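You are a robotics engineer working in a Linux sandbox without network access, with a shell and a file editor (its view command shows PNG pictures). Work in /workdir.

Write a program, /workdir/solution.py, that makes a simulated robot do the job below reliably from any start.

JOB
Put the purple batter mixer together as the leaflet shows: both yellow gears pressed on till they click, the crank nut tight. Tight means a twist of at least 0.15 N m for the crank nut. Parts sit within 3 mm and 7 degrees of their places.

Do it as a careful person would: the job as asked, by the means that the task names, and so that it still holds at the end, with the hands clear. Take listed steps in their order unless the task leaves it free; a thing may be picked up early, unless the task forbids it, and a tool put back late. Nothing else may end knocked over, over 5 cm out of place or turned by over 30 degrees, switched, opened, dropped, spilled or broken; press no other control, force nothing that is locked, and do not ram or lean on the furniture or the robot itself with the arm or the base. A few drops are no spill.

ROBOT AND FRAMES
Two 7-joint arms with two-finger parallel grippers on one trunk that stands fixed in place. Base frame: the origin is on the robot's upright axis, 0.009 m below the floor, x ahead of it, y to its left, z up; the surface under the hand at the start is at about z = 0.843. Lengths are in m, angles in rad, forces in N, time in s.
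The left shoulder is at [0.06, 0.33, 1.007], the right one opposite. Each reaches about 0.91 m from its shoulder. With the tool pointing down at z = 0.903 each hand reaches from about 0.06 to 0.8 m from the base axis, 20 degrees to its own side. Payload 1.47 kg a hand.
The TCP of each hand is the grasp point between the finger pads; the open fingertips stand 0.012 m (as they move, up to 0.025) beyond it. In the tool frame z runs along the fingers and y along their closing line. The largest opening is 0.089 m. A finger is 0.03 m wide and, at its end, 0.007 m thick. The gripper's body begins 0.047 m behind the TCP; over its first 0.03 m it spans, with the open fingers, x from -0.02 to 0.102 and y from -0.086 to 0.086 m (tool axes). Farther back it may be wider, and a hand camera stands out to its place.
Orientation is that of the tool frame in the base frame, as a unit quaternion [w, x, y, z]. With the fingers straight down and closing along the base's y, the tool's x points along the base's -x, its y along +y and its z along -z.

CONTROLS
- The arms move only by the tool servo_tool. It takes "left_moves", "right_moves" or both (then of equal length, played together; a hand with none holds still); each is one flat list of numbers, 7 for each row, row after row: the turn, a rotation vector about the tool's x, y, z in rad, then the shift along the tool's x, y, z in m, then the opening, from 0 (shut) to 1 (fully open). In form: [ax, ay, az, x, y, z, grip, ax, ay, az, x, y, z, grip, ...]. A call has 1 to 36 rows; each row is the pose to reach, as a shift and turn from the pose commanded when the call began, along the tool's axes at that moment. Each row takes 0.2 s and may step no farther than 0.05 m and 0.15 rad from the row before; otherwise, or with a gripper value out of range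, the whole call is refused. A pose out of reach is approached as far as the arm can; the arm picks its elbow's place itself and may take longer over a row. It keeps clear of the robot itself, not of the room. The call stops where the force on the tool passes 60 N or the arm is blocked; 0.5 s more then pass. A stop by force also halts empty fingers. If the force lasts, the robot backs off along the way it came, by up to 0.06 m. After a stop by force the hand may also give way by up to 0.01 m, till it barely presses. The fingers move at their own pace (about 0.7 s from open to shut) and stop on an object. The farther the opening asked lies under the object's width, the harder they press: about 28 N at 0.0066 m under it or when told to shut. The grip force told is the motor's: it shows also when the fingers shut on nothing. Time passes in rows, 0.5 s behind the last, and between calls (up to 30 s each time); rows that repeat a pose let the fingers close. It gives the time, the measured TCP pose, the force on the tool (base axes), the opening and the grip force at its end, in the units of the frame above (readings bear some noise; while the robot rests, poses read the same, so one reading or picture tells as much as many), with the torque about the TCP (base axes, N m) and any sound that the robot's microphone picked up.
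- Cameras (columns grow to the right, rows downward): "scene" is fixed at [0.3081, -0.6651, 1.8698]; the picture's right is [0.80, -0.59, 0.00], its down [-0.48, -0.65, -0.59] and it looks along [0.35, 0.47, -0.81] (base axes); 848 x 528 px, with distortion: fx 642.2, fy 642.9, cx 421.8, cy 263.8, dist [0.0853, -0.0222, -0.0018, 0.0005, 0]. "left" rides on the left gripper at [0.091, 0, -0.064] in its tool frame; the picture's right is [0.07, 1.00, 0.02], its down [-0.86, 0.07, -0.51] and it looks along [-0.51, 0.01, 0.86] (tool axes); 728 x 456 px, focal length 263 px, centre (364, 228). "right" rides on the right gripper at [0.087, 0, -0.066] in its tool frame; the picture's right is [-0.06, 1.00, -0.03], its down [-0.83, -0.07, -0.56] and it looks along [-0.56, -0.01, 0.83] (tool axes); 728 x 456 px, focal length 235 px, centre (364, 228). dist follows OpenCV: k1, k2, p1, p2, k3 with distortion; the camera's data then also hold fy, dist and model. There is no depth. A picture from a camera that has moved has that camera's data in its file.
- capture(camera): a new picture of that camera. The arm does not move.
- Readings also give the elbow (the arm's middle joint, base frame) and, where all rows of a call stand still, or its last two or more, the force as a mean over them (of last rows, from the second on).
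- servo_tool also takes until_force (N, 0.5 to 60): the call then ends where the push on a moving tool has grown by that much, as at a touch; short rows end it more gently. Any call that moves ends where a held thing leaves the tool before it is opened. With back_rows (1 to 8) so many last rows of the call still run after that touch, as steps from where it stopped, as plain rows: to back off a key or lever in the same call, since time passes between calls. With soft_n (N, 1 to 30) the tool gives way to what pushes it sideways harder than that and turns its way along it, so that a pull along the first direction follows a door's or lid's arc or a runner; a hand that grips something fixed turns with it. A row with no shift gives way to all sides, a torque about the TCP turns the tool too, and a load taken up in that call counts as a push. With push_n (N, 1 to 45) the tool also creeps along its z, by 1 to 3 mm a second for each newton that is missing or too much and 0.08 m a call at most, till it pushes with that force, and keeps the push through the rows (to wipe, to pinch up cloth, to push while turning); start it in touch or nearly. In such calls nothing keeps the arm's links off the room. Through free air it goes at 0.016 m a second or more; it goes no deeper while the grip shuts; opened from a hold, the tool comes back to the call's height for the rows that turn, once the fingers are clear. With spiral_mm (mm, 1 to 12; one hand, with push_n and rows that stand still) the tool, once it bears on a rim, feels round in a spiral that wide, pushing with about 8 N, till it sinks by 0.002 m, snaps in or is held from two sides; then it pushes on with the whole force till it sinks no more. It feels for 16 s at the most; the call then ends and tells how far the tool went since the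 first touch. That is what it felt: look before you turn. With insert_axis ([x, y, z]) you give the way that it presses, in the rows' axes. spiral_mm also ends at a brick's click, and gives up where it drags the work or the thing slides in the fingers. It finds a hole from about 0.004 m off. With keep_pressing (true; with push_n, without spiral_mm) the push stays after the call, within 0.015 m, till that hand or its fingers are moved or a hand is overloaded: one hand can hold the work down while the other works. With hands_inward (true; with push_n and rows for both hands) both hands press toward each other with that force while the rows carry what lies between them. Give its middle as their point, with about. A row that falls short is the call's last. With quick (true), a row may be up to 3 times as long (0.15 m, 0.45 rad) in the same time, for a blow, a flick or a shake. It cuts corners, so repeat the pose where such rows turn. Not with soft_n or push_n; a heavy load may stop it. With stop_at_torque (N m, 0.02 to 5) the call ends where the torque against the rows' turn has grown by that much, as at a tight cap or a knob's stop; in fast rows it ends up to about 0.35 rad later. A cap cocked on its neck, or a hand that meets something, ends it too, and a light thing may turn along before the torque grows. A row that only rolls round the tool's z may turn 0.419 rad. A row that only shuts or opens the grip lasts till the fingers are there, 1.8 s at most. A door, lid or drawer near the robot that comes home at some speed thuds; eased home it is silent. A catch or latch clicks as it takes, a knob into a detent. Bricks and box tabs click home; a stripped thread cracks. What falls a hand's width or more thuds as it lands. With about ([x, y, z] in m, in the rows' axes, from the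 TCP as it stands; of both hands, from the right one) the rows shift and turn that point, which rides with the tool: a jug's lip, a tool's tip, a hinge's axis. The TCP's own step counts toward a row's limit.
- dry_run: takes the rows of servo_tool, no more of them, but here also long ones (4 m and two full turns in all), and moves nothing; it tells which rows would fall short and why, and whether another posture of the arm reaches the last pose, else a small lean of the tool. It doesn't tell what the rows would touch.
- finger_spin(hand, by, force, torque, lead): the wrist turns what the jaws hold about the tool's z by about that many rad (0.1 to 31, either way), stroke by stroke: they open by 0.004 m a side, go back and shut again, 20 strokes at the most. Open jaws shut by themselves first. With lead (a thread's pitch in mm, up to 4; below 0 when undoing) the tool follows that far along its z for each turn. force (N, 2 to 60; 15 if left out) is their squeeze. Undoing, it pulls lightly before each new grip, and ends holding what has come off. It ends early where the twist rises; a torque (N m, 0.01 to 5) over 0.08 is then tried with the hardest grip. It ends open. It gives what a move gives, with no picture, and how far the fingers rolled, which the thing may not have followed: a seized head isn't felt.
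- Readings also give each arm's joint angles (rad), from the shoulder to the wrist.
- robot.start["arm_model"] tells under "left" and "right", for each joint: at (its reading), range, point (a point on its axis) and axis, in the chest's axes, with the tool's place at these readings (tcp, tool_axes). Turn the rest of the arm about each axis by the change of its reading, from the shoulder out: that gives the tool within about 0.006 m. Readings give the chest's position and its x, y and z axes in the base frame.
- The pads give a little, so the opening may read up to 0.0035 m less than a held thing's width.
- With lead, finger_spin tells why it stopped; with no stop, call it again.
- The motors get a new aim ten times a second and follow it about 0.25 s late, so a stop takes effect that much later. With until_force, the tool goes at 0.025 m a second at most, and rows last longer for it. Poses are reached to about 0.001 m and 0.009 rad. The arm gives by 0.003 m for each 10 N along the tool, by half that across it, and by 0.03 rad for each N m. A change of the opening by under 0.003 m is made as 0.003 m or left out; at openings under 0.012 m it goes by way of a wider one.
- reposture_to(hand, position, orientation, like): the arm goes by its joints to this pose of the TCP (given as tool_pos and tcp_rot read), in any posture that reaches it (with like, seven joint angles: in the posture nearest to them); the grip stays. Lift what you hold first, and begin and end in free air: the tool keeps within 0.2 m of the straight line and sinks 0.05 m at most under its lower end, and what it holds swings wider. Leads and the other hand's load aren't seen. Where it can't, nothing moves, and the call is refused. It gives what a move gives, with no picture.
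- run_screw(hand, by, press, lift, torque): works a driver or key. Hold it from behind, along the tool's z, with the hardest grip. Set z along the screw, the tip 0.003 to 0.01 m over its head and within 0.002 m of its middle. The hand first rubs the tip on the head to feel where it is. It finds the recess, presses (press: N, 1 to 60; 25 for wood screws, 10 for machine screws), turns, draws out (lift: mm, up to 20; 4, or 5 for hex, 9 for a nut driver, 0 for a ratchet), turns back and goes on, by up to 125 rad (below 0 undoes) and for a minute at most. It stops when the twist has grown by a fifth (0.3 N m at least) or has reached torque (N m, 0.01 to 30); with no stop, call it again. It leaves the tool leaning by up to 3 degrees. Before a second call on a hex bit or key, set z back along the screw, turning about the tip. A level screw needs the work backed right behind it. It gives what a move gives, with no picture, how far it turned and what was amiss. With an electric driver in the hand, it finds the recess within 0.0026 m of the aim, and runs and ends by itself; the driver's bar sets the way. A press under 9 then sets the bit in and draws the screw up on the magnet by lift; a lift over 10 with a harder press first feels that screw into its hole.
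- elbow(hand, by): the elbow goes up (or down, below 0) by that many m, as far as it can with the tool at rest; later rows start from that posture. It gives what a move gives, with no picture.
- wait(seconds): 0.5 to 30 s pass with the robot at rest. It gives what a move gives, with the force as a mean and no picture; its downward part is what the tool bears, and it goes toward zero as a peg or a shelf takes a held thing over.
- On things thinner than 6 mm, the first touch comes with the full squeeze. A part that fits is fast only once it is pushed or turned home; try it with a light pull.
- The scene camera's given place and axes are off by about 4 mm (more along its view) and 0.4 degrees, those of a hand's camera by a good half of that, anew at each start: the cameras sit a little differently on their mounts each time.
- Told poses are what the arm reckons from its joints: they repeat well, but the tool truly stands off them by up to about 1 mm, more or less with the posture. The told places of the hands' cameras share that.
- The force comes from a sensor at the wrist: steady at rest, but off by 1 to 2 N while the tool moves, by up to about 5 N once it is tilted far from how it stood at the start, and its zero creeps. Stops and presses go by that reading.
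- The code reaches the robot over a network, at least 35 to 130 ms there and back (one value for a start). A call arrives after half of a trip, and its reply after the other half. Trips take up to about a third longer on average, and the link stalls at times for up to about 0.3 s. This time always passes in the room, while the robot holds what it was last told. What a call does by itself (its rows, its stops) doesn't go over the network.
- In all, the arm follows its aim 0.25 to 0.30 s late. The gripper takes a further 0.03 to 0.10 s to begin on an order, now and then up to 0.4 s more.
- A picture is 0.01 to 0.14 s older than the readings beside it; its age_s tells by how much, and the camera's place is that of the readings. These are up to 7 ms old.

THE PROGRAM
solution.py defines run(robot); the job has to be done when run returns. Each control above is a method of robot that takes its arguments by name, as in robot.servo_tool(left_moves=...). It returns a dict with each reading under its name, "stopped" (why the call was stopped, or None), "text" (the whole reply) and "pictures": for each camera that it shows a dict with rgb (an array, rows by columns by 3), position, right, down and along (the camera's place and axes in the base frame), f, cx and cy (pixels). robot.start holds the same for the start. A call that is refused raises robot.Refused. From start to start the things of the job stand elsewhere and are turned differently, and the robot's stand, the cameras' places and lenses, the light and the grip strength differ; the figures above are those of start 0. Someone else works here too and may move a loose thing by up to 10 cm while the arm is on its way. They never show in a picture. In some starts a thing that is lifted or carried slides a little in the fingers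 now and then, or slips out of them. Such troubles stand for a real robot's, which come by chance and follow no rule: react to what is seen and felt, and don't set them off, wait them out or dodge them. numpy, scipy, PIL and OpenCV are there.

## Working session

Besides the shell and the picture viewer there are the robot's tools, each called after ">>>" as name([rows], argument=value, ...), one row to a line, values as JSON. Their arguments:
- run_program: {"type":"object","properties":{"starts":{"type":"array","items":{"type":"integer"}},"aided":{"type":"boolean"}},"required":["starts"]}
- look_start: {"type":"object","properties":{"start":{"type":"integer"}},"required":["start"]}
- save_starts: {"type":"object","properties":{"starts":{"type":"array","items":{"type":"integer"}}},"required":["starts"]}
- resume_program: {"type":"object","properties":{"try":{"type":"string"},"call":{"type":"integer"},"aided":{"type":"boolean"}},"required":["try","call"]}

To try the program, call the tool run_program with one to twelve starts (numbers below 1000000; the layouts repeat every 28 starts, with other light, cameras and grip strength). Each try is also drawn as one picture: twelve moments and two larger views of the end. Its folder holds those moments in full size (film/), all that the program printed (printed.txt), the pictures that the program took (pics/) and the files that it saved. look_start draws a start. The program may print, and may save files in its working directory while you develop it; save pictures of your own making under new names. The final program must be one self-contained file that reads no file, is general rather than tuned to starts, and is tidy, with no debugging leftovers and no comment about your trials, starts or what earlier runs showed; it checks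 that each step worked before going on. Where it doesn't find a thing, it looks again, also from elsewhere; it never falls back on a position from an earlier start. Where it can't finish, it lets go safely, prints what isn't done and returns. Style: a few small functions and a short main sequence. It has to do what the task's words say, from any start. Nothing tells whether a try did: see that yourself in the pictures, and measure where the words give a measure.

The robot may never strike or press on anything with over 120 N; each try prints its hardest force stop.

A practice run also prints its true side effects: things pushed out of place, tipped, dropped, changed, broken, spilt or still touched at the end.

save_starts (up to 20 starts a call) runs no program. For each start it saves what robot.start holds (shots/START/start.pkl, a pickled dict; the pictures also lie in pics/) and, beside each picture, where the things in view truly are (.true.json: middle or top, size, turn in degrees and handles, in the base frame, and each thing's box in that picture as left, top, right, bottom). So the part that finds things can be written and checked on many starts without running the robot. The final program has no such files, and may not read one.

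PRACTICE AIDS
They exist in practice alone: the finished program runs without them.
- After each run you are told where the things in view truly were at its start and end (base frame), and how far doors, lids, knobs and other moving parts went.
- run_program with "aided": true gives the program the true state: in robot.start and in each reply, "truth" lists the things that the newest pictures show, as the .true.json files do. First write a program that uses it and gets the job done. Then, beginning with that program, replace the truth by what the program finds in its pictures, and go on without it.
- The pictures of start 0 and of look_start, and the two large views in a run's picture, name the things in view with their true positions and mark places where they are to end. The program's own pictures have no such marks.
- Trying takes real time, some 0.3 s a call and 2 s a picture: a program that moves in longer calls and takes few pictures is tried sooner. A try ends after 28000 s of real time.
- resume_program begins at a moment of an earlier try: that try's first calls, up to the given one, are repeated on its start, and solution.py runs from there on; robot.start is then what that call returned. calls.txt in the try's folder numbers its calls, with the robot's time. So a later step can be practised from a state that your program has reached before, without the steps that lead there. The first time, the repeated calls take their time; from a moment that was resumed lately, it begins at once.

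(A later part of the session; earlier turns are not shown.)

View /workdir/tmp/m3.png

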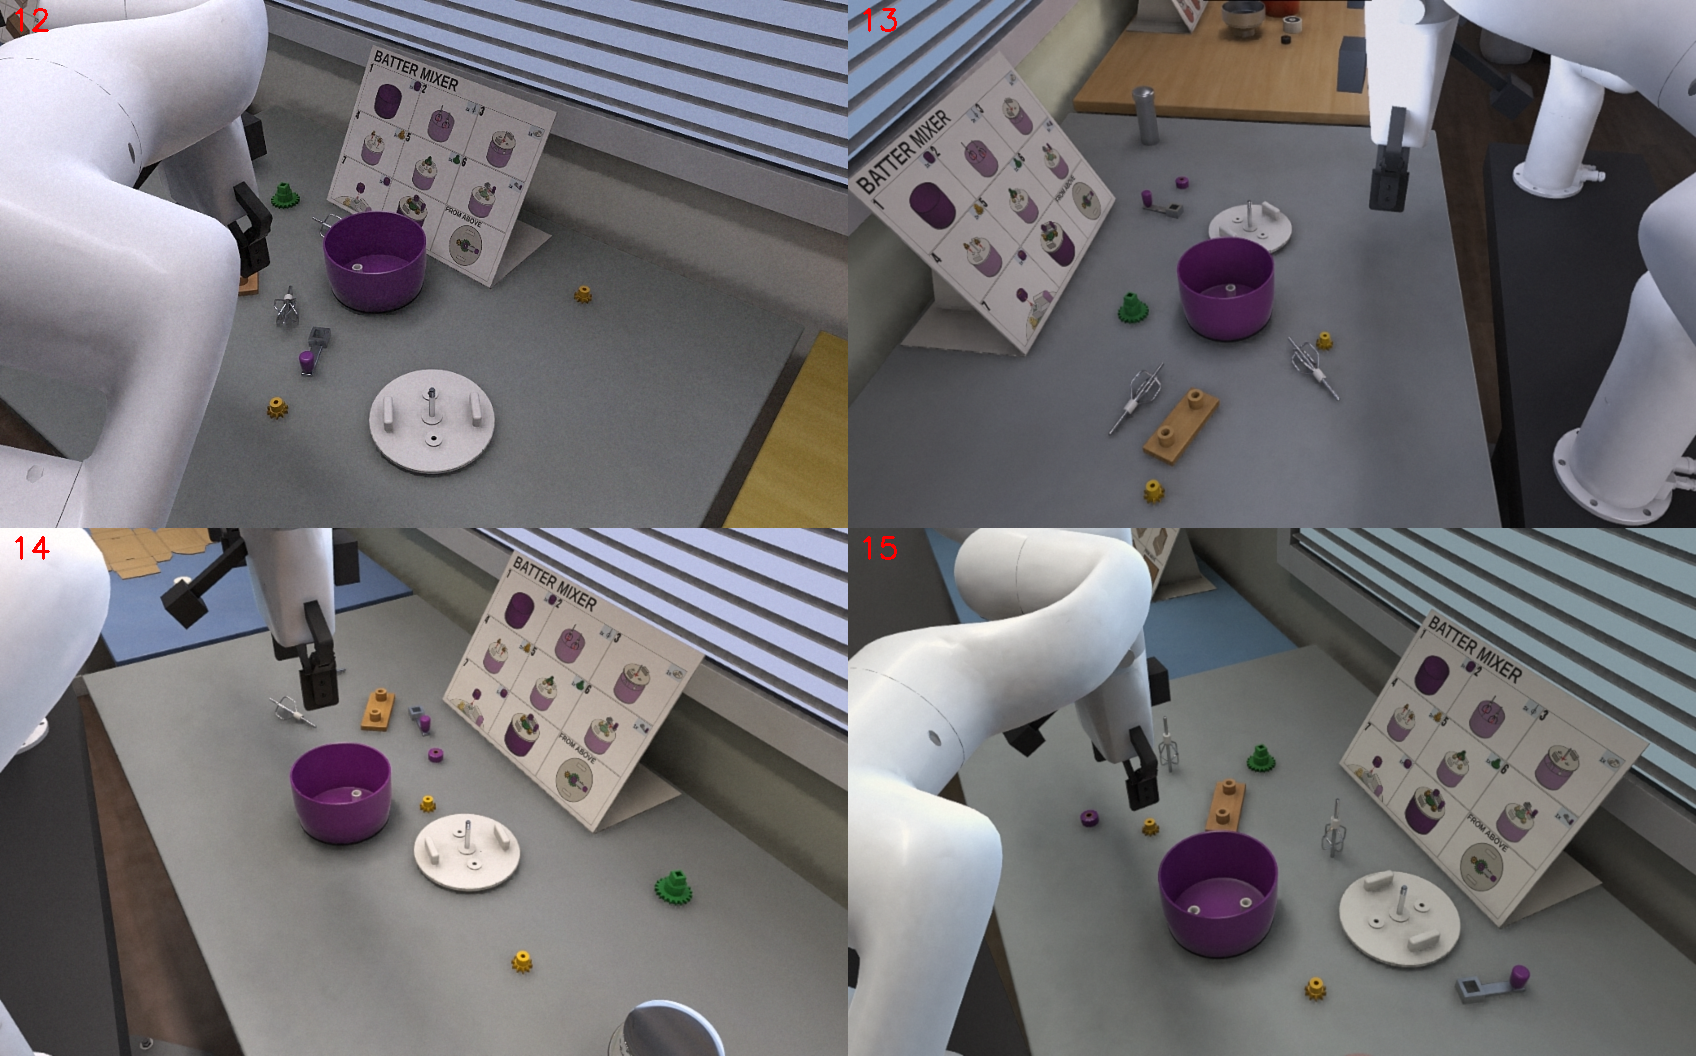

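View /workdir/tmp/m4.png

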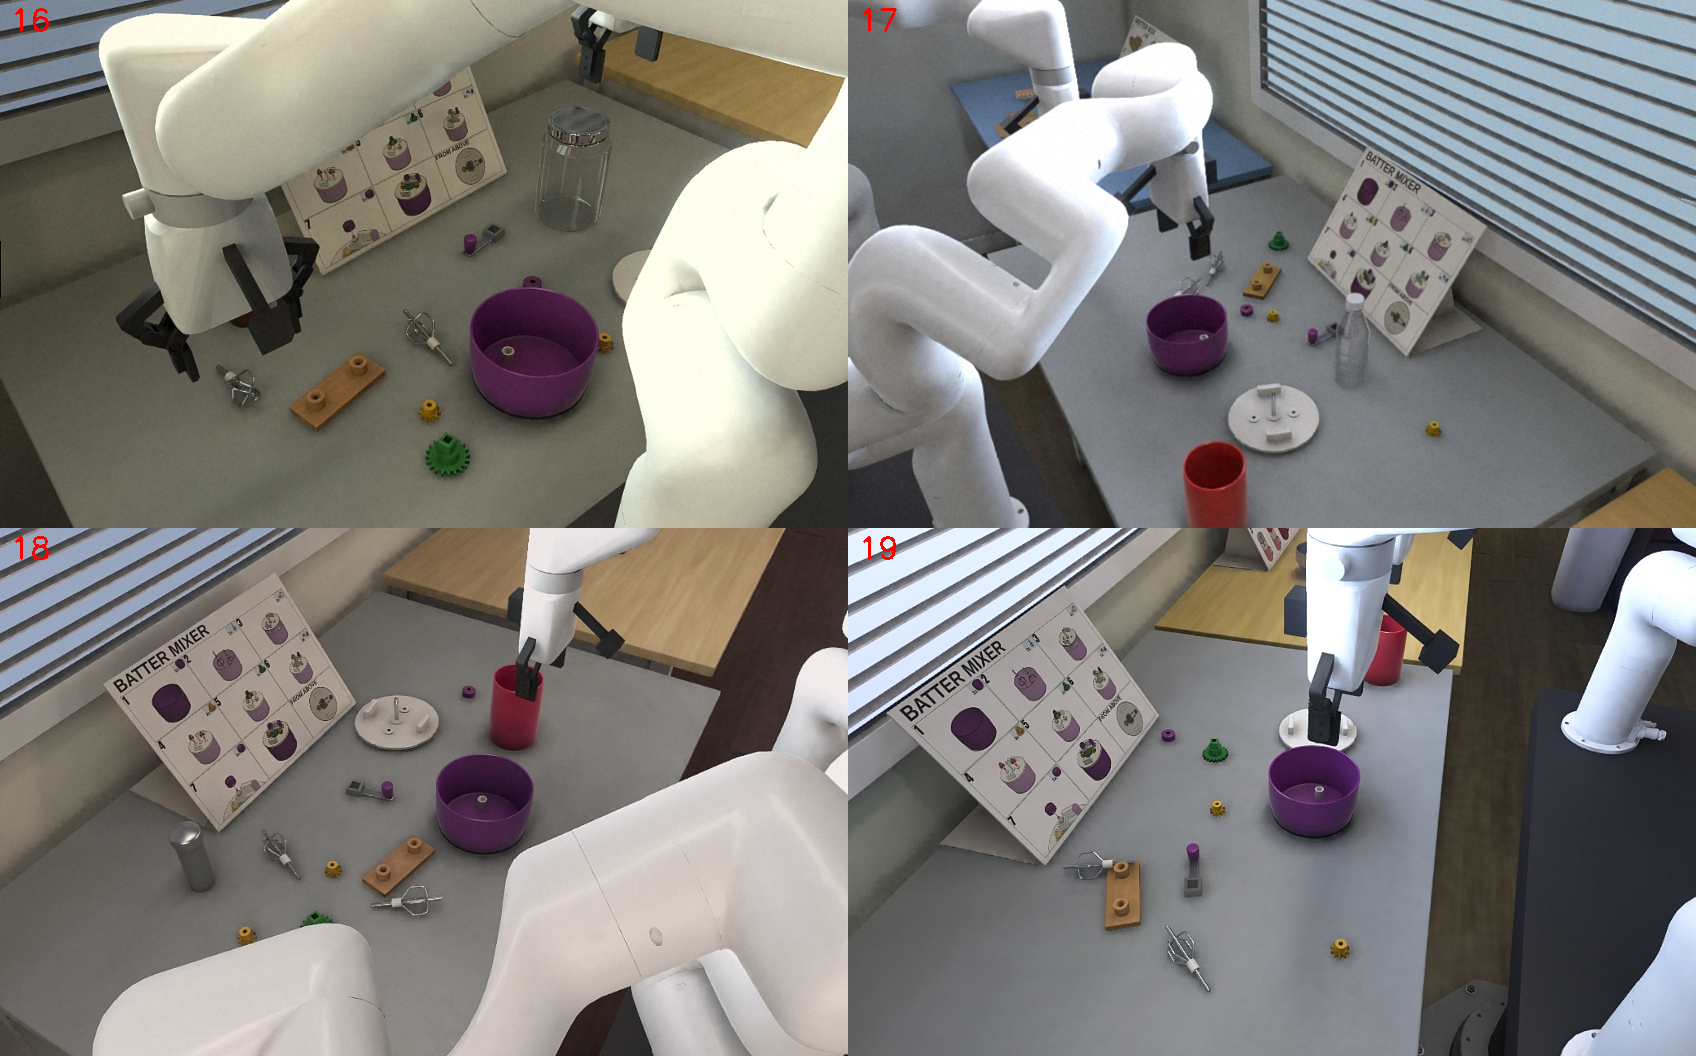

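View /workdir/tmp/m5.png

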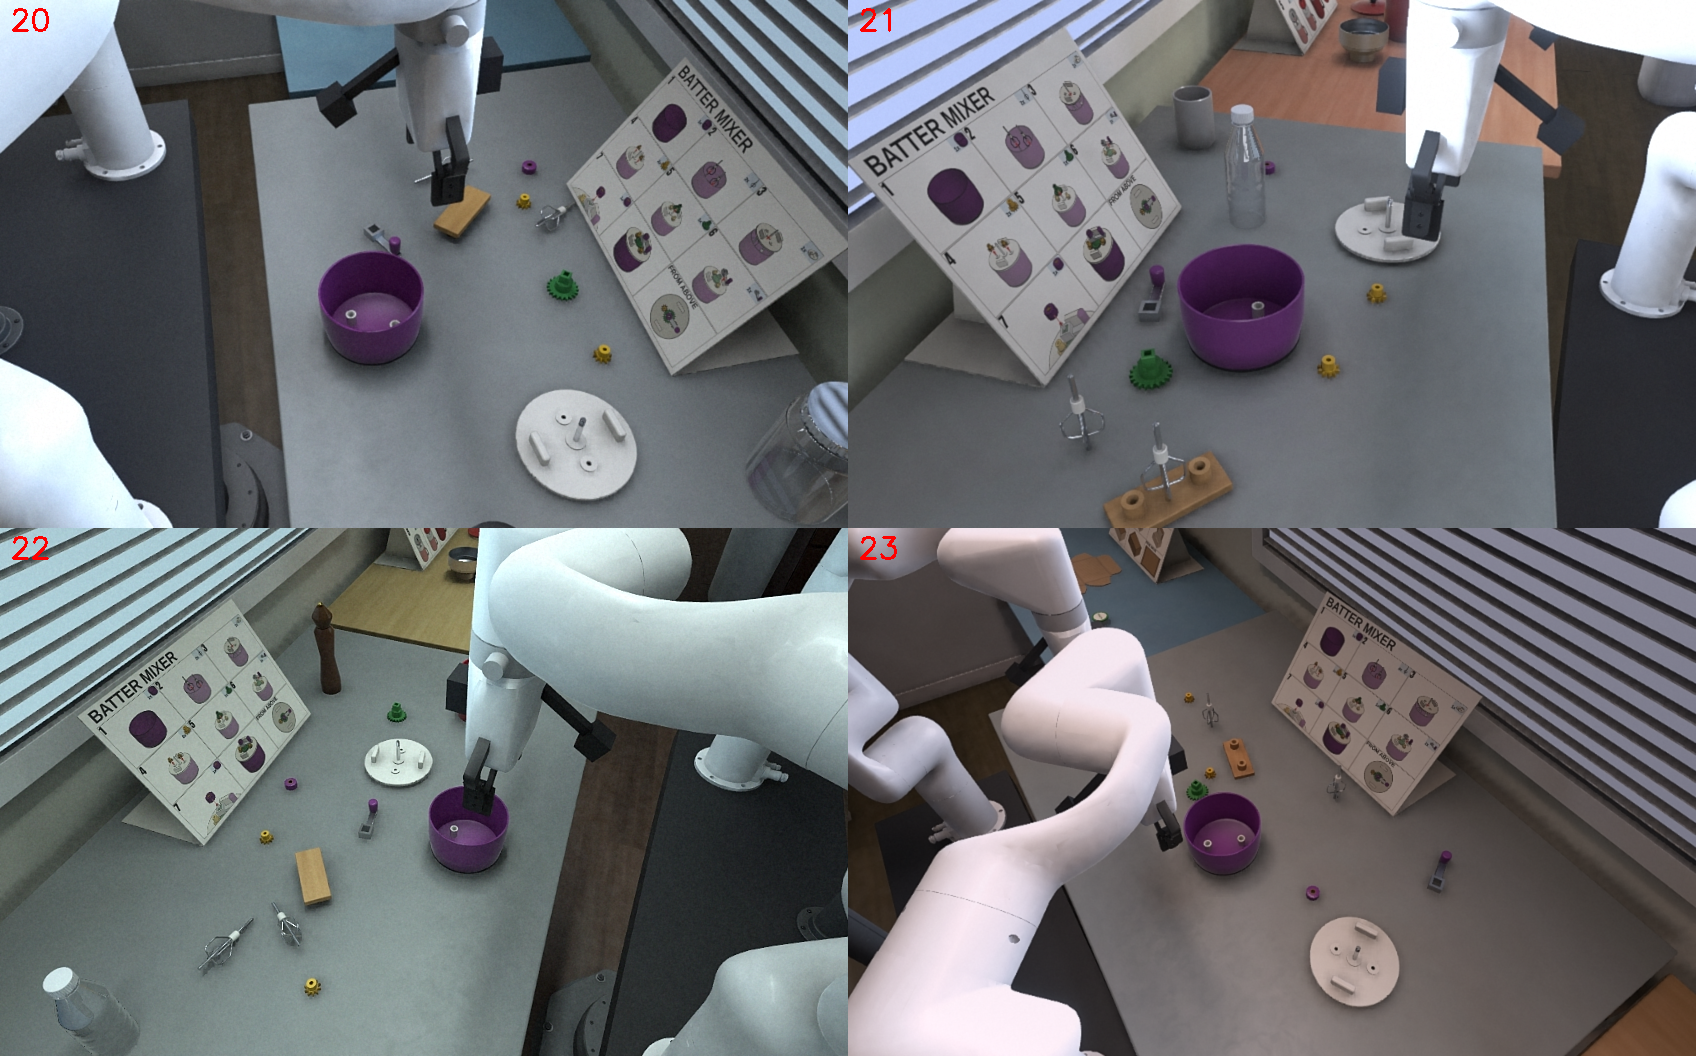

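View /workdir/tmp/m6.png

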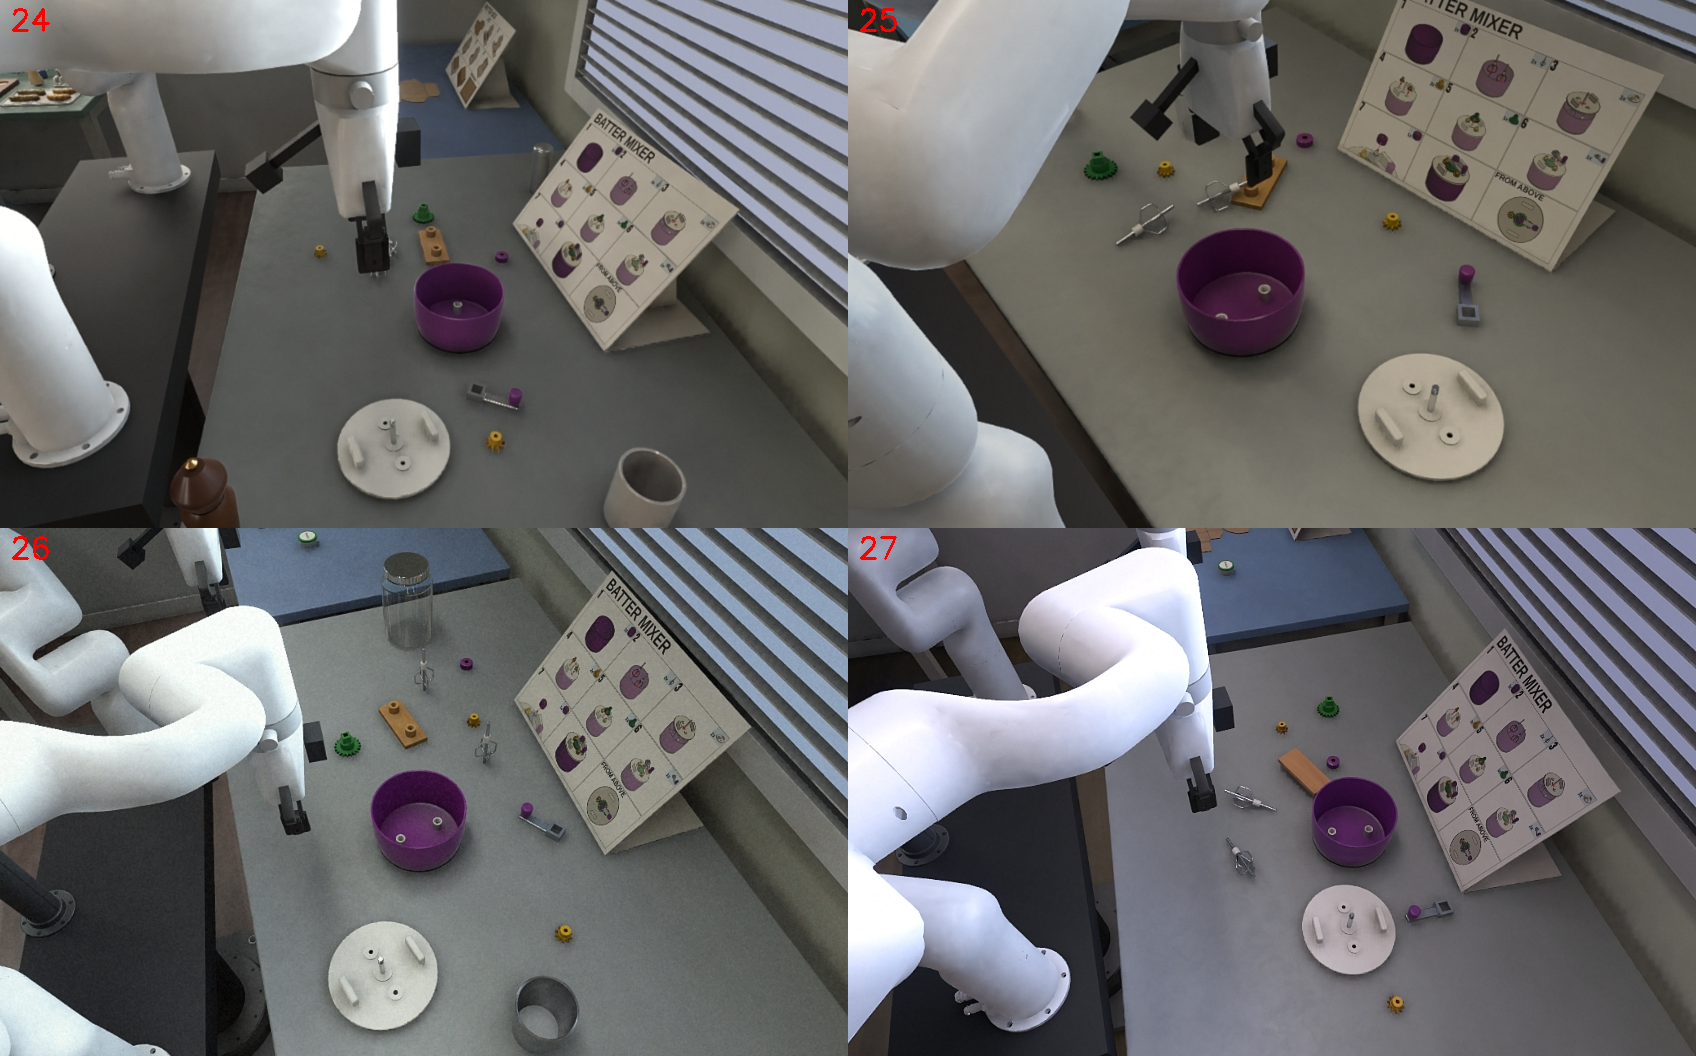

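```bash
cd /workdir && mkdir -p dev && cat > dev/base0.py <<'E'
import numpy as np, cv2, pickle, os, time
from scipy.spatial.transform import Rotation as Rot

def down(yaw=0.0, pitch=0.0):
    return Rot.from_euler('z', yaw).as_matrix() @ Rot.from_euler('y', -pitch).as_matrix() @ np.diag([-1., 1, -1])

class Arm:
    def __init__(s, robot, side):
        s.r, s.side, s.grip = robot, side, 1.0
        s.take(robot.start)
        s.grip = min(1, s.width / 0.0888)
    def take(s, rep):
        s.rep = rep
        if s.side + '_tool_pos' in rep:
            s.p = np.array(rep[s.side + '_tool_pos'])
            s.R = Rot.from_quat(rep[s.side + '_tcp_rot'], scalar_first=True).as_matrix()
            s.f = np.array(rep[s.side + '_ft_force']); s.width = rep[s.side + '_grip_width']
            s.tq = np.array(rep[s.side + '_wrist_torque'])
        return rep
    def rows(s, rows, **kw):
        return s.take(s.r.servo_tool(**{s.side + '_moves': [float(x) for r in rows for x in r]}, **kw))
    def go(s, p=None, R=None, grip=None, step=0.04, astep=0.14, hold=0, **kw):
        p = s.p if p is None else np.array(p, float); R = s.R if R is None else R
        if grip is not None: s.grip = grip
        while True:
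            d = s.R.T @ (p - s.p); a = Rot.from_matrix(s.R.T @ R).as_rotvec()
            n = max(1, int(np.ceil(max(np.linalg.norm(d) / step, np.linalg.norm(a) / astep))))
            rows = [[*(a * k / n), *(d * k / n), s.grip] for k in list(range(1, n + 1)) + [n] * hold]
            rep = s.rows(rows[:36], **kw)
            if len(rows) <= 36 or rep['stopped']: return rep
    def snap(s, cam=None):
        rep = s.take(s.r.capture(camera=cam or s.side))
        return rep['pictures'][cam or s.side]
def brief(rep):
    return {k: v for k, v in rep.items() if k not in ('pictures', 'text', 'truth', 'arm_model')}
E
cat > dev/e1.py <<'E'
def run(robot):
    L, R = Arm(robot, 'left'), Arm(robot, 'right')
    print(os.getcwd(), [x for x in dir(robot) if not x.startswith('_')])
    print(robot.start['truth'])
    T = {}
    for t in robot.start['truth']: T.setdefault(t['name'], []).append(t)
    def look(A, target, dist, yaw, pitch):
        Rm = down(yaw, pitch)
        cam = np.array([0.089, 0, -0.065]); al = np.array([-0.2, 0, 0.98])
        p = np.array(target) - Rm @ (cam + al * dist)
        rep = A.go(p, Rm)
        print(rep['text'], list(rep['pictures']), rep['stopped'])
        A.snap()
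    look(R, [0.90, -0.17, 0.98], 0.22, 0, 0.9)
    print(R.rep['text'], list(R.rep))
    R.go([0.6, -0.25, 1.1], down())
    c = np.array(T['mixer lid'][0]['centre'])
    look(R, c, 0.17, 0, 0)
    look(R, c, 0.15, 0, 0.6)
    R.go(c + [0, 0, 0.15], down())
    look(R, T['mixer crank'][0]['centre'], 0.11, 0, 0)
    R.go(R.p + [0, 0, 0.15])
    look(R, T['mixer bowl'][0]['centre'], 0.17, 0, 0)
    R.go([0.4, -0.3, 1.15])
    look(L, T['crank nut'][0]['centre'], 0.10, 0, 0)
    L.go(L.p + [0, 0, 0.1])
    L.go([0.45, 0.25, 1.0], down(0, 0.6))
    look(L, [0.57, 0.132, 0.853], 0.10, -0.5, 0.2)
    L.go([0.5, 0.3, 1.05], down(0, 0.6))
    look(L, [0.674, 0.199, 0.901], 0.15, 0, 0.9)
E
cat dev/base0.py dev/e1.py > solution.py
```

```text
(no output)
```

>>> run_program(starts=[0], aided=true)

```text
start 0: the program ran to its end; ended at 35 s after 23 calls; force stops 0; side effects: none; picture: runs/003_start0/film.png
truly, at the start (base frame, m): mixer bowl middle [0.537, -0.092, 0.89], turned -98.0 degrees; wire beater middle [0.753, 0.279, 0.901], turned -132.0 degrees; wire beater middle [0.674, 0.199, 0.901], turned -123.0 degrees; mixer lid middle [0.763, -0.507, 0.878], turned 47.0 degrees; drive gear middle [0.718, -0.084, 0.863], turned 23.0 degrees; mixer crank middle [0.771, -0.322, 0.861], turned 83.0 degrees; small gear middle [0.57, 0.132, 0.853], turned -53.0 degrees; small gear middle [0.681, -0.178, 0.853], turned 22.0 degrees; crank nut middle [0.486, 0.103, 0.851], turned -93.0 degrees; flour cup middle [0.49, -0.362, 0.895], turned -137.0 degrees; beater holder middle [0.672, 0.025, 0.858], turned -95.0 degrees
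truly, at the end (base frame, m): mixer bowl middle [0.537, -0.092, 0.89], turned -98.0 degrees; wire beater middle [0.753, 0.279, 0.901], turned -132.0 degrees; wire beater middle [0.674, 0.199, 0.901], turned -123.0 degrees; mixer lid middle [0.763, -0.507, 0.878], turned 47.0 degrees; drive gear middle [0.718, -0.084, 0.863], turned 23.0 degrees; mixer crank middle [0.771, -0.322, 0.861], turned 83.0 degrees; small gear middle [0.57, 0.132, 0.853], turned -53.0 degrees; small gear middle [0.681, -0.178, 0.853], turned 22.0 degrees; crank nut middle [0.486, 0.103, 0.851], turned -93.0 degrees; beater holder middle [0.672, 0.025, 0.858], turned -95.0 degrees; flour cup middle [0.49, -0.362, 0.895], turned -137.0 degrees
 axes: [[1.0, 0.0, 0.0], [0.0, 1.0, 0.0], [0.0, 0.0, 1.0]] [] None
t: 22.9
left_tool_pos: [0.5553, 0.1036, 0.8844]
left_tcp_rot: [-0.001, 0.0, 1.0, 0.001]
left_ft_force: [0.3, -0.2, 0.6]
left_wrist_torque: [0.01, 0.03, 0.0]
left_grip_width: 0.0888
left_gripper_force: 0.1
left_joint angles: [0.791, 0.358, -0.403, 1.855, 0.168, 0.963, -2.827]
left_elbow: [0.1791, 0.2391, 1.2651]
right_tool_pos: [0.4012, -0.2998, 1.1507]
right_tcp_rot: [0.003, 0.003, 1.0, -0.002]
right_ft_force: [0.2, -0.2, 0.0]
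right_wrist_torque: [0.05, 0.03, 0.0]
right_grip_width: 0.0888
right_gripper_force: 0.0
right_joint angles: [-1.098, 1.237, 2.456, 1.799, -0.899, 2.262, -2.028]
right_elbow: [0.2092, -0.55, 1.141]
left joints allow a turn about the tool's z of: [0.175, -6.283]
chest position: [-0.0001, 0.0002, 1.0069]
chest axes: [[1.0, 0.0, 0.0001], [0.0, 1.0, 0.0], [-0.0001, 0.0, 1.0]] [] None
t: 29.3
left_tool_pos: [0.6253, 0.1034, 0.8988]
left_tcp_rot: [0.094, 0.245, 0.965, -0.026]
left_ft_force: [0.5, 0.0, 0.0]
left_wrist_torque: [0.01, 0.05, 0.0]
left_grip_width: 0.0888
left_gripper_force: 0.1
left_joint angles: [2.503, -1.089, -1.658, 1.693, -1.194, 1.265, -2.616]
left_elbow: [0.301, 0.444, 1.139]
right_tool_pos: [0.4009, -0.2994, 1.1505]
right_tcp_rot: [0.004, 0.003, 1.0, -0.002]
right_ft_force: [-0.1, -0.5, 0.0]
right_wrist_torque: [0.08, 0.0, 0.01]
right_grip_width: 0.0888
right_gripper_force: 0.0
right_joint angles: [-1.098, 1.237, 2.456, 1.801, -0.897, 2.262, -2.026]
right_elbow: [0.209, -0.5501, 1.1411]
left joints allow a turn about the tool's z of: [0.349, -6.109]
chest position: [0.0, 0.0002, 1.0069]
chest axes: [[1.0, -0.0001, 0.0], [0.0001, 1.0, 0.0], [0.0, 0.0, 1.0]] [] None
t: 34.5
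left_tool_pos: [0.6461, 0.2004, 0.9981]
left_tcp_rot: [0.436, 0.0, 0.9, -0.002]
left_ft_force: [2.4, -1.1, -0.9]
left_wrist_torque: [0.12, 0.09, 0.16]
left_grip_width: 0.0888
left_gripper_force: 0.1
left_joint angles: [1.967, -0.881, -1.463, 2.175, -1.878, 0.895, -1.723]
left_elbow: [0.194, 0.515, 1.198]
right_tool_pos: [0.4011, -0.2995, 1.1505]
right_tcp_rot: [0.003, 0.002, 1.0, -0.001]
right_ft_force: [0.4, -0.3, -0.1]
right_wrist_torque: [0.05, 0.06, 0.0]
right_grip_width: 0.0888
right_gripper_force: 0.0
right_joint angles: [-1.098, 1.237, 2.456, 1.801, -0.897, 2.262, -2.026]
right_elbow: [0.209, -0.5501, 1.1411]
left joints allow a turn about the tool's z of: [1.396, -5.236]
chest position: [0.0, 0.0002, 1.0069]
chest axes: [[1.0, 0.0, 0.0], [0.0, 1.0, 0.0], [0.0, 0.0, 1.0]] [] None
```

```bash
cd /workdir && ls -R runs/003_start0 | head -50; head -c 600 runs/003_start0/printed.txt; cat runs/003_start0/calls.txt | cut -c1-200 | head -30; cat > dev/mont.py <<'E'
import sys,cv2,numpy as np
def mont(files,out,cols=2,scale=1.0,crop=None):
    ims=[]
    for f in files:
        im=cv2.imread(f) if isinstance(f,str) else f
        if crop: im=im[crop[1]:crop[3],crop[0]:crop[2]]
        im=cv2.resize(im,None,fx=scale,fy=scale,interpolation=cv2.INTER_CUBIC if scale>1 else cv2.INTER_AREA)
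        if isinstance(f,str): cv2.putText(im,f.split('/')[-1][:-4],(5,18),0,0.6,(0,0,255),2)
        ims.append(im)
    h=max(i.shape[0] for i in ims); w=max(i.shape[1] for i in ims)
    rows=(len(ims)+cols-1)//cols
    M=np.zeros((rows*h,cols*w,3),np.uint8)
    for k,i in enumerate(ims): M[(k//cols)*h:(k//cols)*h+i.shape[0],(k%cols)*w:(k%cols)*w+i.shape[1]]=i
    cv2.imwrite(out,M)
if __name__=='__main__':
    a=sys.argv[1:]
    crop=[int(x) for x in a[2].split(',')] if a[2]!='-' else None
    mont(a[3:],'/workdir/tmp/v.png',int(a[0]),float(a[1]),crop)
E
python3 dev/mont.py 2 1.25 - $(ls runs/003_start0/pics/*.png | grep -v 000_)
```

```text
runs/003_start0:
calls.txt
film
film.png
pics
printed.txt
solution.py

runs/003_start0/film:
00_0s.png
01_5s.png
02_5s.png
03_12s.png
04_17s.png
05_17s.png
06_23s.png
07_23s.png
08_29s.png
09_34s.png
10_34s.png
11_35s.png

runs/003_start0/pics:
000_left.json
000_left.png
000_right.json
000_right.png
000_scene.json
000_scene.png
002_right.json
002_right.png
006_right.json
006_right.png
008_right.json
008_right.png
012_right.json
012_right.png
016_right.json
016_right.png
020_left.json
020_left.png
025_left.json
025_left.png
029_left.json
029_left.png
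/workdir/runs/003_start0 ['Refused', 'start']
[{'name': 'mixer bowl', 'centre': [0.537, -0.092, 0.89], 'size': [0.161, 0.161, 0.094], 'yaw': -98.0, 'tilt': 0, 'foot_top_z': [0.843, 0.937]}, {'name': 'wire beater', 'centre': [0.753, 0.279, 0.901], 'size': [0.037, 0.037, 0.117], 'yaw': -132.0, 'tilt': 0, 'foot_top_z': [0.843, 0.96]}, {'name': 'wire beater', 'centre': [0.674, 0.199, 0.901], 'size': [0.037, 0.037, 0.117], 'yaw': -123.0, 'tilt': 0, 'foot_top_z': [0.843, 0.96]}, {'name': 'mixer lid', 'centre': [0.763, -0.507, 0.878], 'size': [0.166, 0.167, 0.069], 'yaw': 47.0, 'tilt': 0, 'foot_top_z1 3.3 s servo_tool
2 3.4 s capture
3 5.4 s servo_tool
4 7.5 s servo_tool
5 7.6 s capture
6 9.5 s servo_tool
7 9.6 s capture
8 11.8 s servo_tool
9 12.9 s servo_tool
10 13.0 s capture
11 13.8 s servo_tool
12 17.3 s servo_tool
13 17.4 s capture
14 20.6 s servo_tool
15 22.9 s servo_tool
16 23.0 s capture
17 24.2 s servo_tool
18 26.0 s servo_tool
19 29.3 s servo_tool
20 29.4 s capture
21 32.1 s servo_tool
22 34.5 s servo_tool
23 34.5 s capture
```

View /workdir/tmp/v.png

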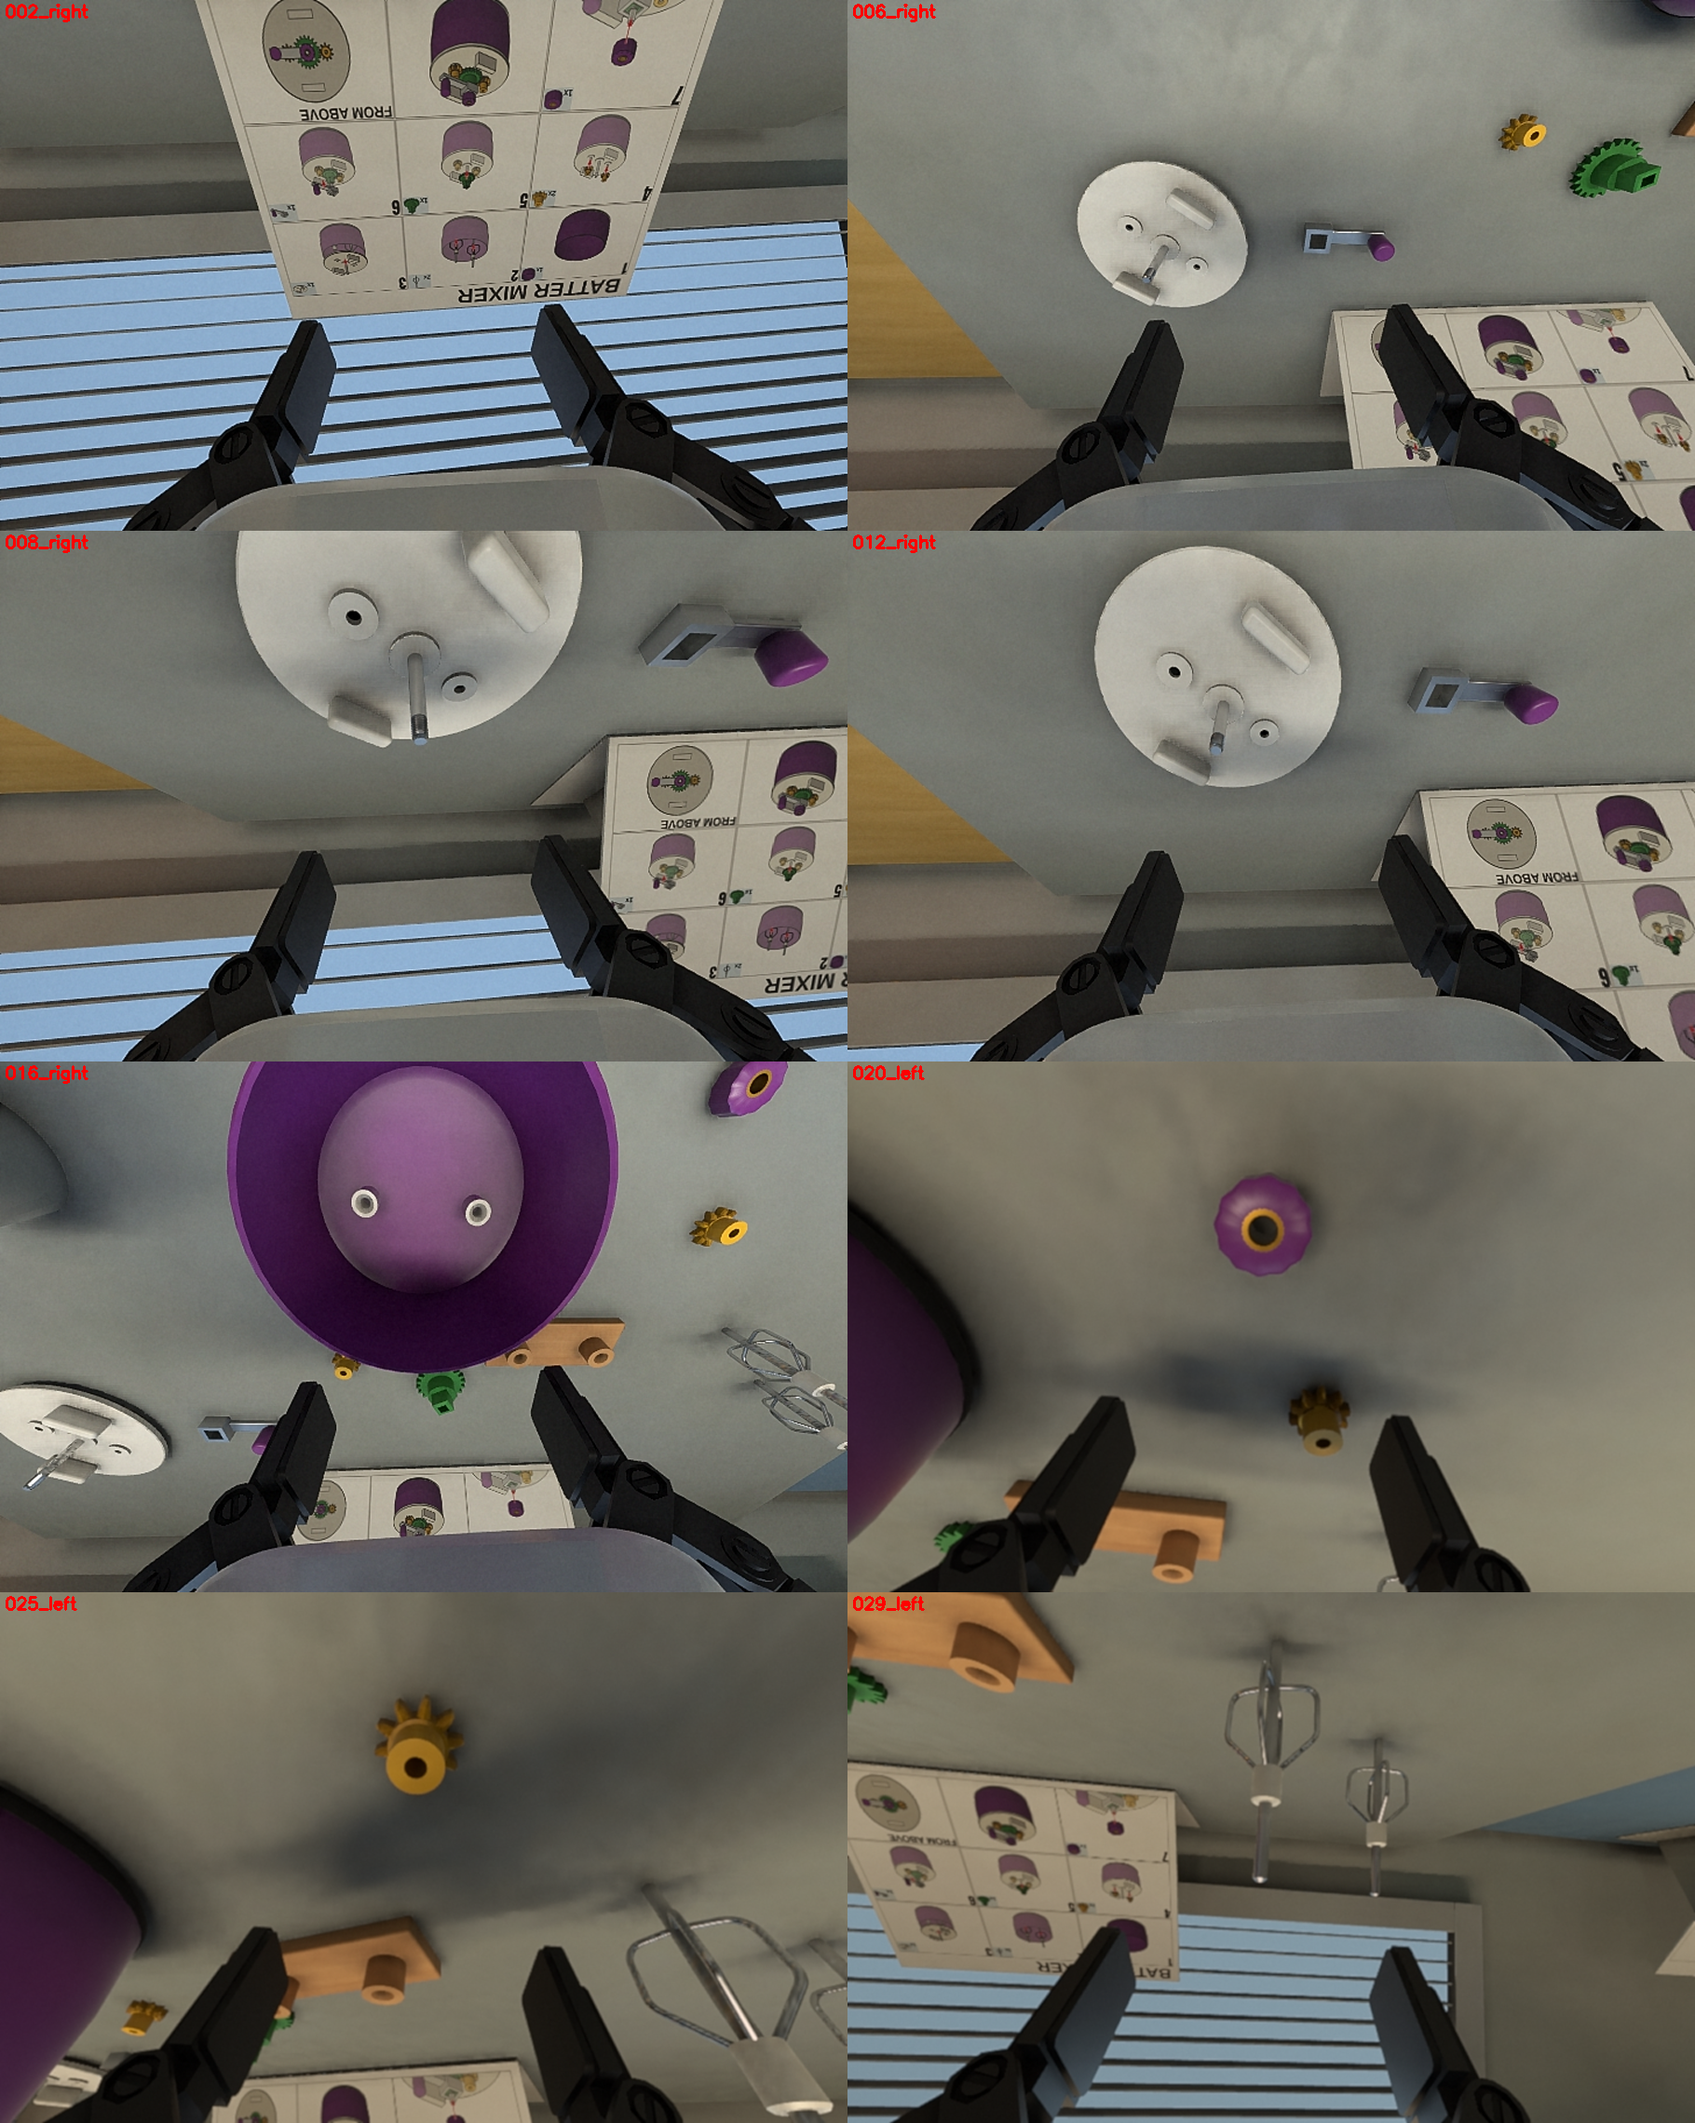

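```bash
cd /workdir && grep -v -E "^left_|^chest p|force|torque|width" runs/003_start0/printed.txt | sed -n 3,52p | cut -c1-400; python3 -c "
import cv2,numpy as np
im=cv2.imread('runs/003_start0/pics/002_right.png')[0:275,170:630][::-1,::-1]
cv2.imwrite('tmp/v.png',cv2.resize(im,None,fx=3.2,fy=3.2,interpolation=cv2.INTER_CUBIC))"
```

```text
t: 3.3
right_tool_pos: [0.8105, -0.1701, 1.1087]
right_tcp_rot: [0.435, 0.0, 0.9, 0.0]
right_joint angles: [0.648, 0.531, -0.538, 1.424, 0.084, 0.368, -2.908]
right_elbow: [0.2252, -0.239, 1.237]
right joints allow a turn about the tool's z of: [6.283, -0.524]
chest axes: [[1.0, 0.0, 0.0], [0.0, 1.0, 0.0], [0.0, 0.0, 1.0]] [] None
taken ['stopped', 'text', 'taken', 'truth', 'pictures']
t: 7.5
right_tool_pos: [0.7213, -0.3966, 1.0314]
right_tcp_rot: [0.001, 0.002, 1.0, -0.001]
right_joint angles: [-0.279, 1.031, 0.956, 0.4, -0.822, 1.854, -3.081]
right_elbow: [0.328, -0.3621, 1.1309]
right hand out of reach, approached as far as the arm can: row 6 (row 6: joint 7 at its end (1 is at the shoulder); short by 0.037 m and 0.0 rad)
right joints allow a turn about the tool's z of: [6.109, 0.0]
chest axes: [[1.0, -0.0001, 0.0], [0.0001, 1.0, 0.0001], [0.0, -0.0001, 1.0]] [] None
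t: 9.5
right_tool_pos: [0.7656, -0.5066, 0.9793]
right_tcp_rot: [0.295, -0.002, 0.956, 0.002]
right_joint angles: [-1.141, 1.065, 1.381, 1.456, -1.208, 0.883, -2.843]
right_elbow: [0.2158, -0.546, 1.1401]
right joints allow a turn about the tool's z of: [6.283, -0.175]
chest axes: [[1.0, -0.0001, 0.0], [0.0001, 1.0, 0.0], [0.0, 0.0, 1.0]] [] None
t: 12.9
right_tool_pos: [0.7749, -0.4748, 0.9919]
right_tcp_rot: [0.102, 0.002, 0.995, -0.001]
right_joint angles: [-0.55, 1.278, 1.758, 0.607, -1.573, 1.714, -3.054]
right_elbow: [0.324, -0.4308, 1.101]
right hand out of reach, approached as far as the arm can: row 2 (row 2: joint 7 at its end (1 is at the shoulder); short by 0.037 m and 0.035 rad)
right joints allow a turn about the tool's z of: [6.109, 0.0]
chest axes: [[1.0, 0.0001, 0.0], [-0.0001, 1.0, 0.0001], [0.0, -0.0001, 1.0]] [] None
t: 17.3
right_tool_pos: [0.5924, -0.0934, 0.9894]
right_tcp_rot: [0.003, 0.002, 1.0, -0.002]
right_joint angles: [-0.435, 1.257, 1.845, 1.4, -1.3, 1.881, -2.087]
right_elbow: [0.3299, -0.3998, 1.1111]
right joints allow a turn about the tool's z of: [5.411, -0.873]
chest axes: [[1.0, 0.0, 0.0], [0.0, 1.0, 0.0], [0.0, 0.0, 1.0]] [] None
t: 22.9
right_tool_pos: [0.4012, -0.2998, 1.1507]
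right_tcp_rot: [0.003, 0.003, 1.0, -0.002]
right_joint angles: [-1.098, 1.237, 2.456, 1.799, -0.899, 2.262, -2.028]
right_elbow: [0.2092, -0.55, 1.141]
left joints allow a turn about the tool's z of: [0.175, -6.283]
chest axes: [[1.0, 0.0, 0.0001], [0.0, 1.0, 0.0], [-0.0001, 0.0, 1.0]] [] None
t: 29.3
right_tool_pos: [0.4009, -0.2994, 1.1505]
right_tcp_rot: [0.004, 0.003, 1.0, -0.002]
right_joint angles: [-1.098, 1.237, 2.456, 1.801, -0.897, 2.262, -2.026]
right_elbow: [0.209, -0.5501, 1.1411]
```

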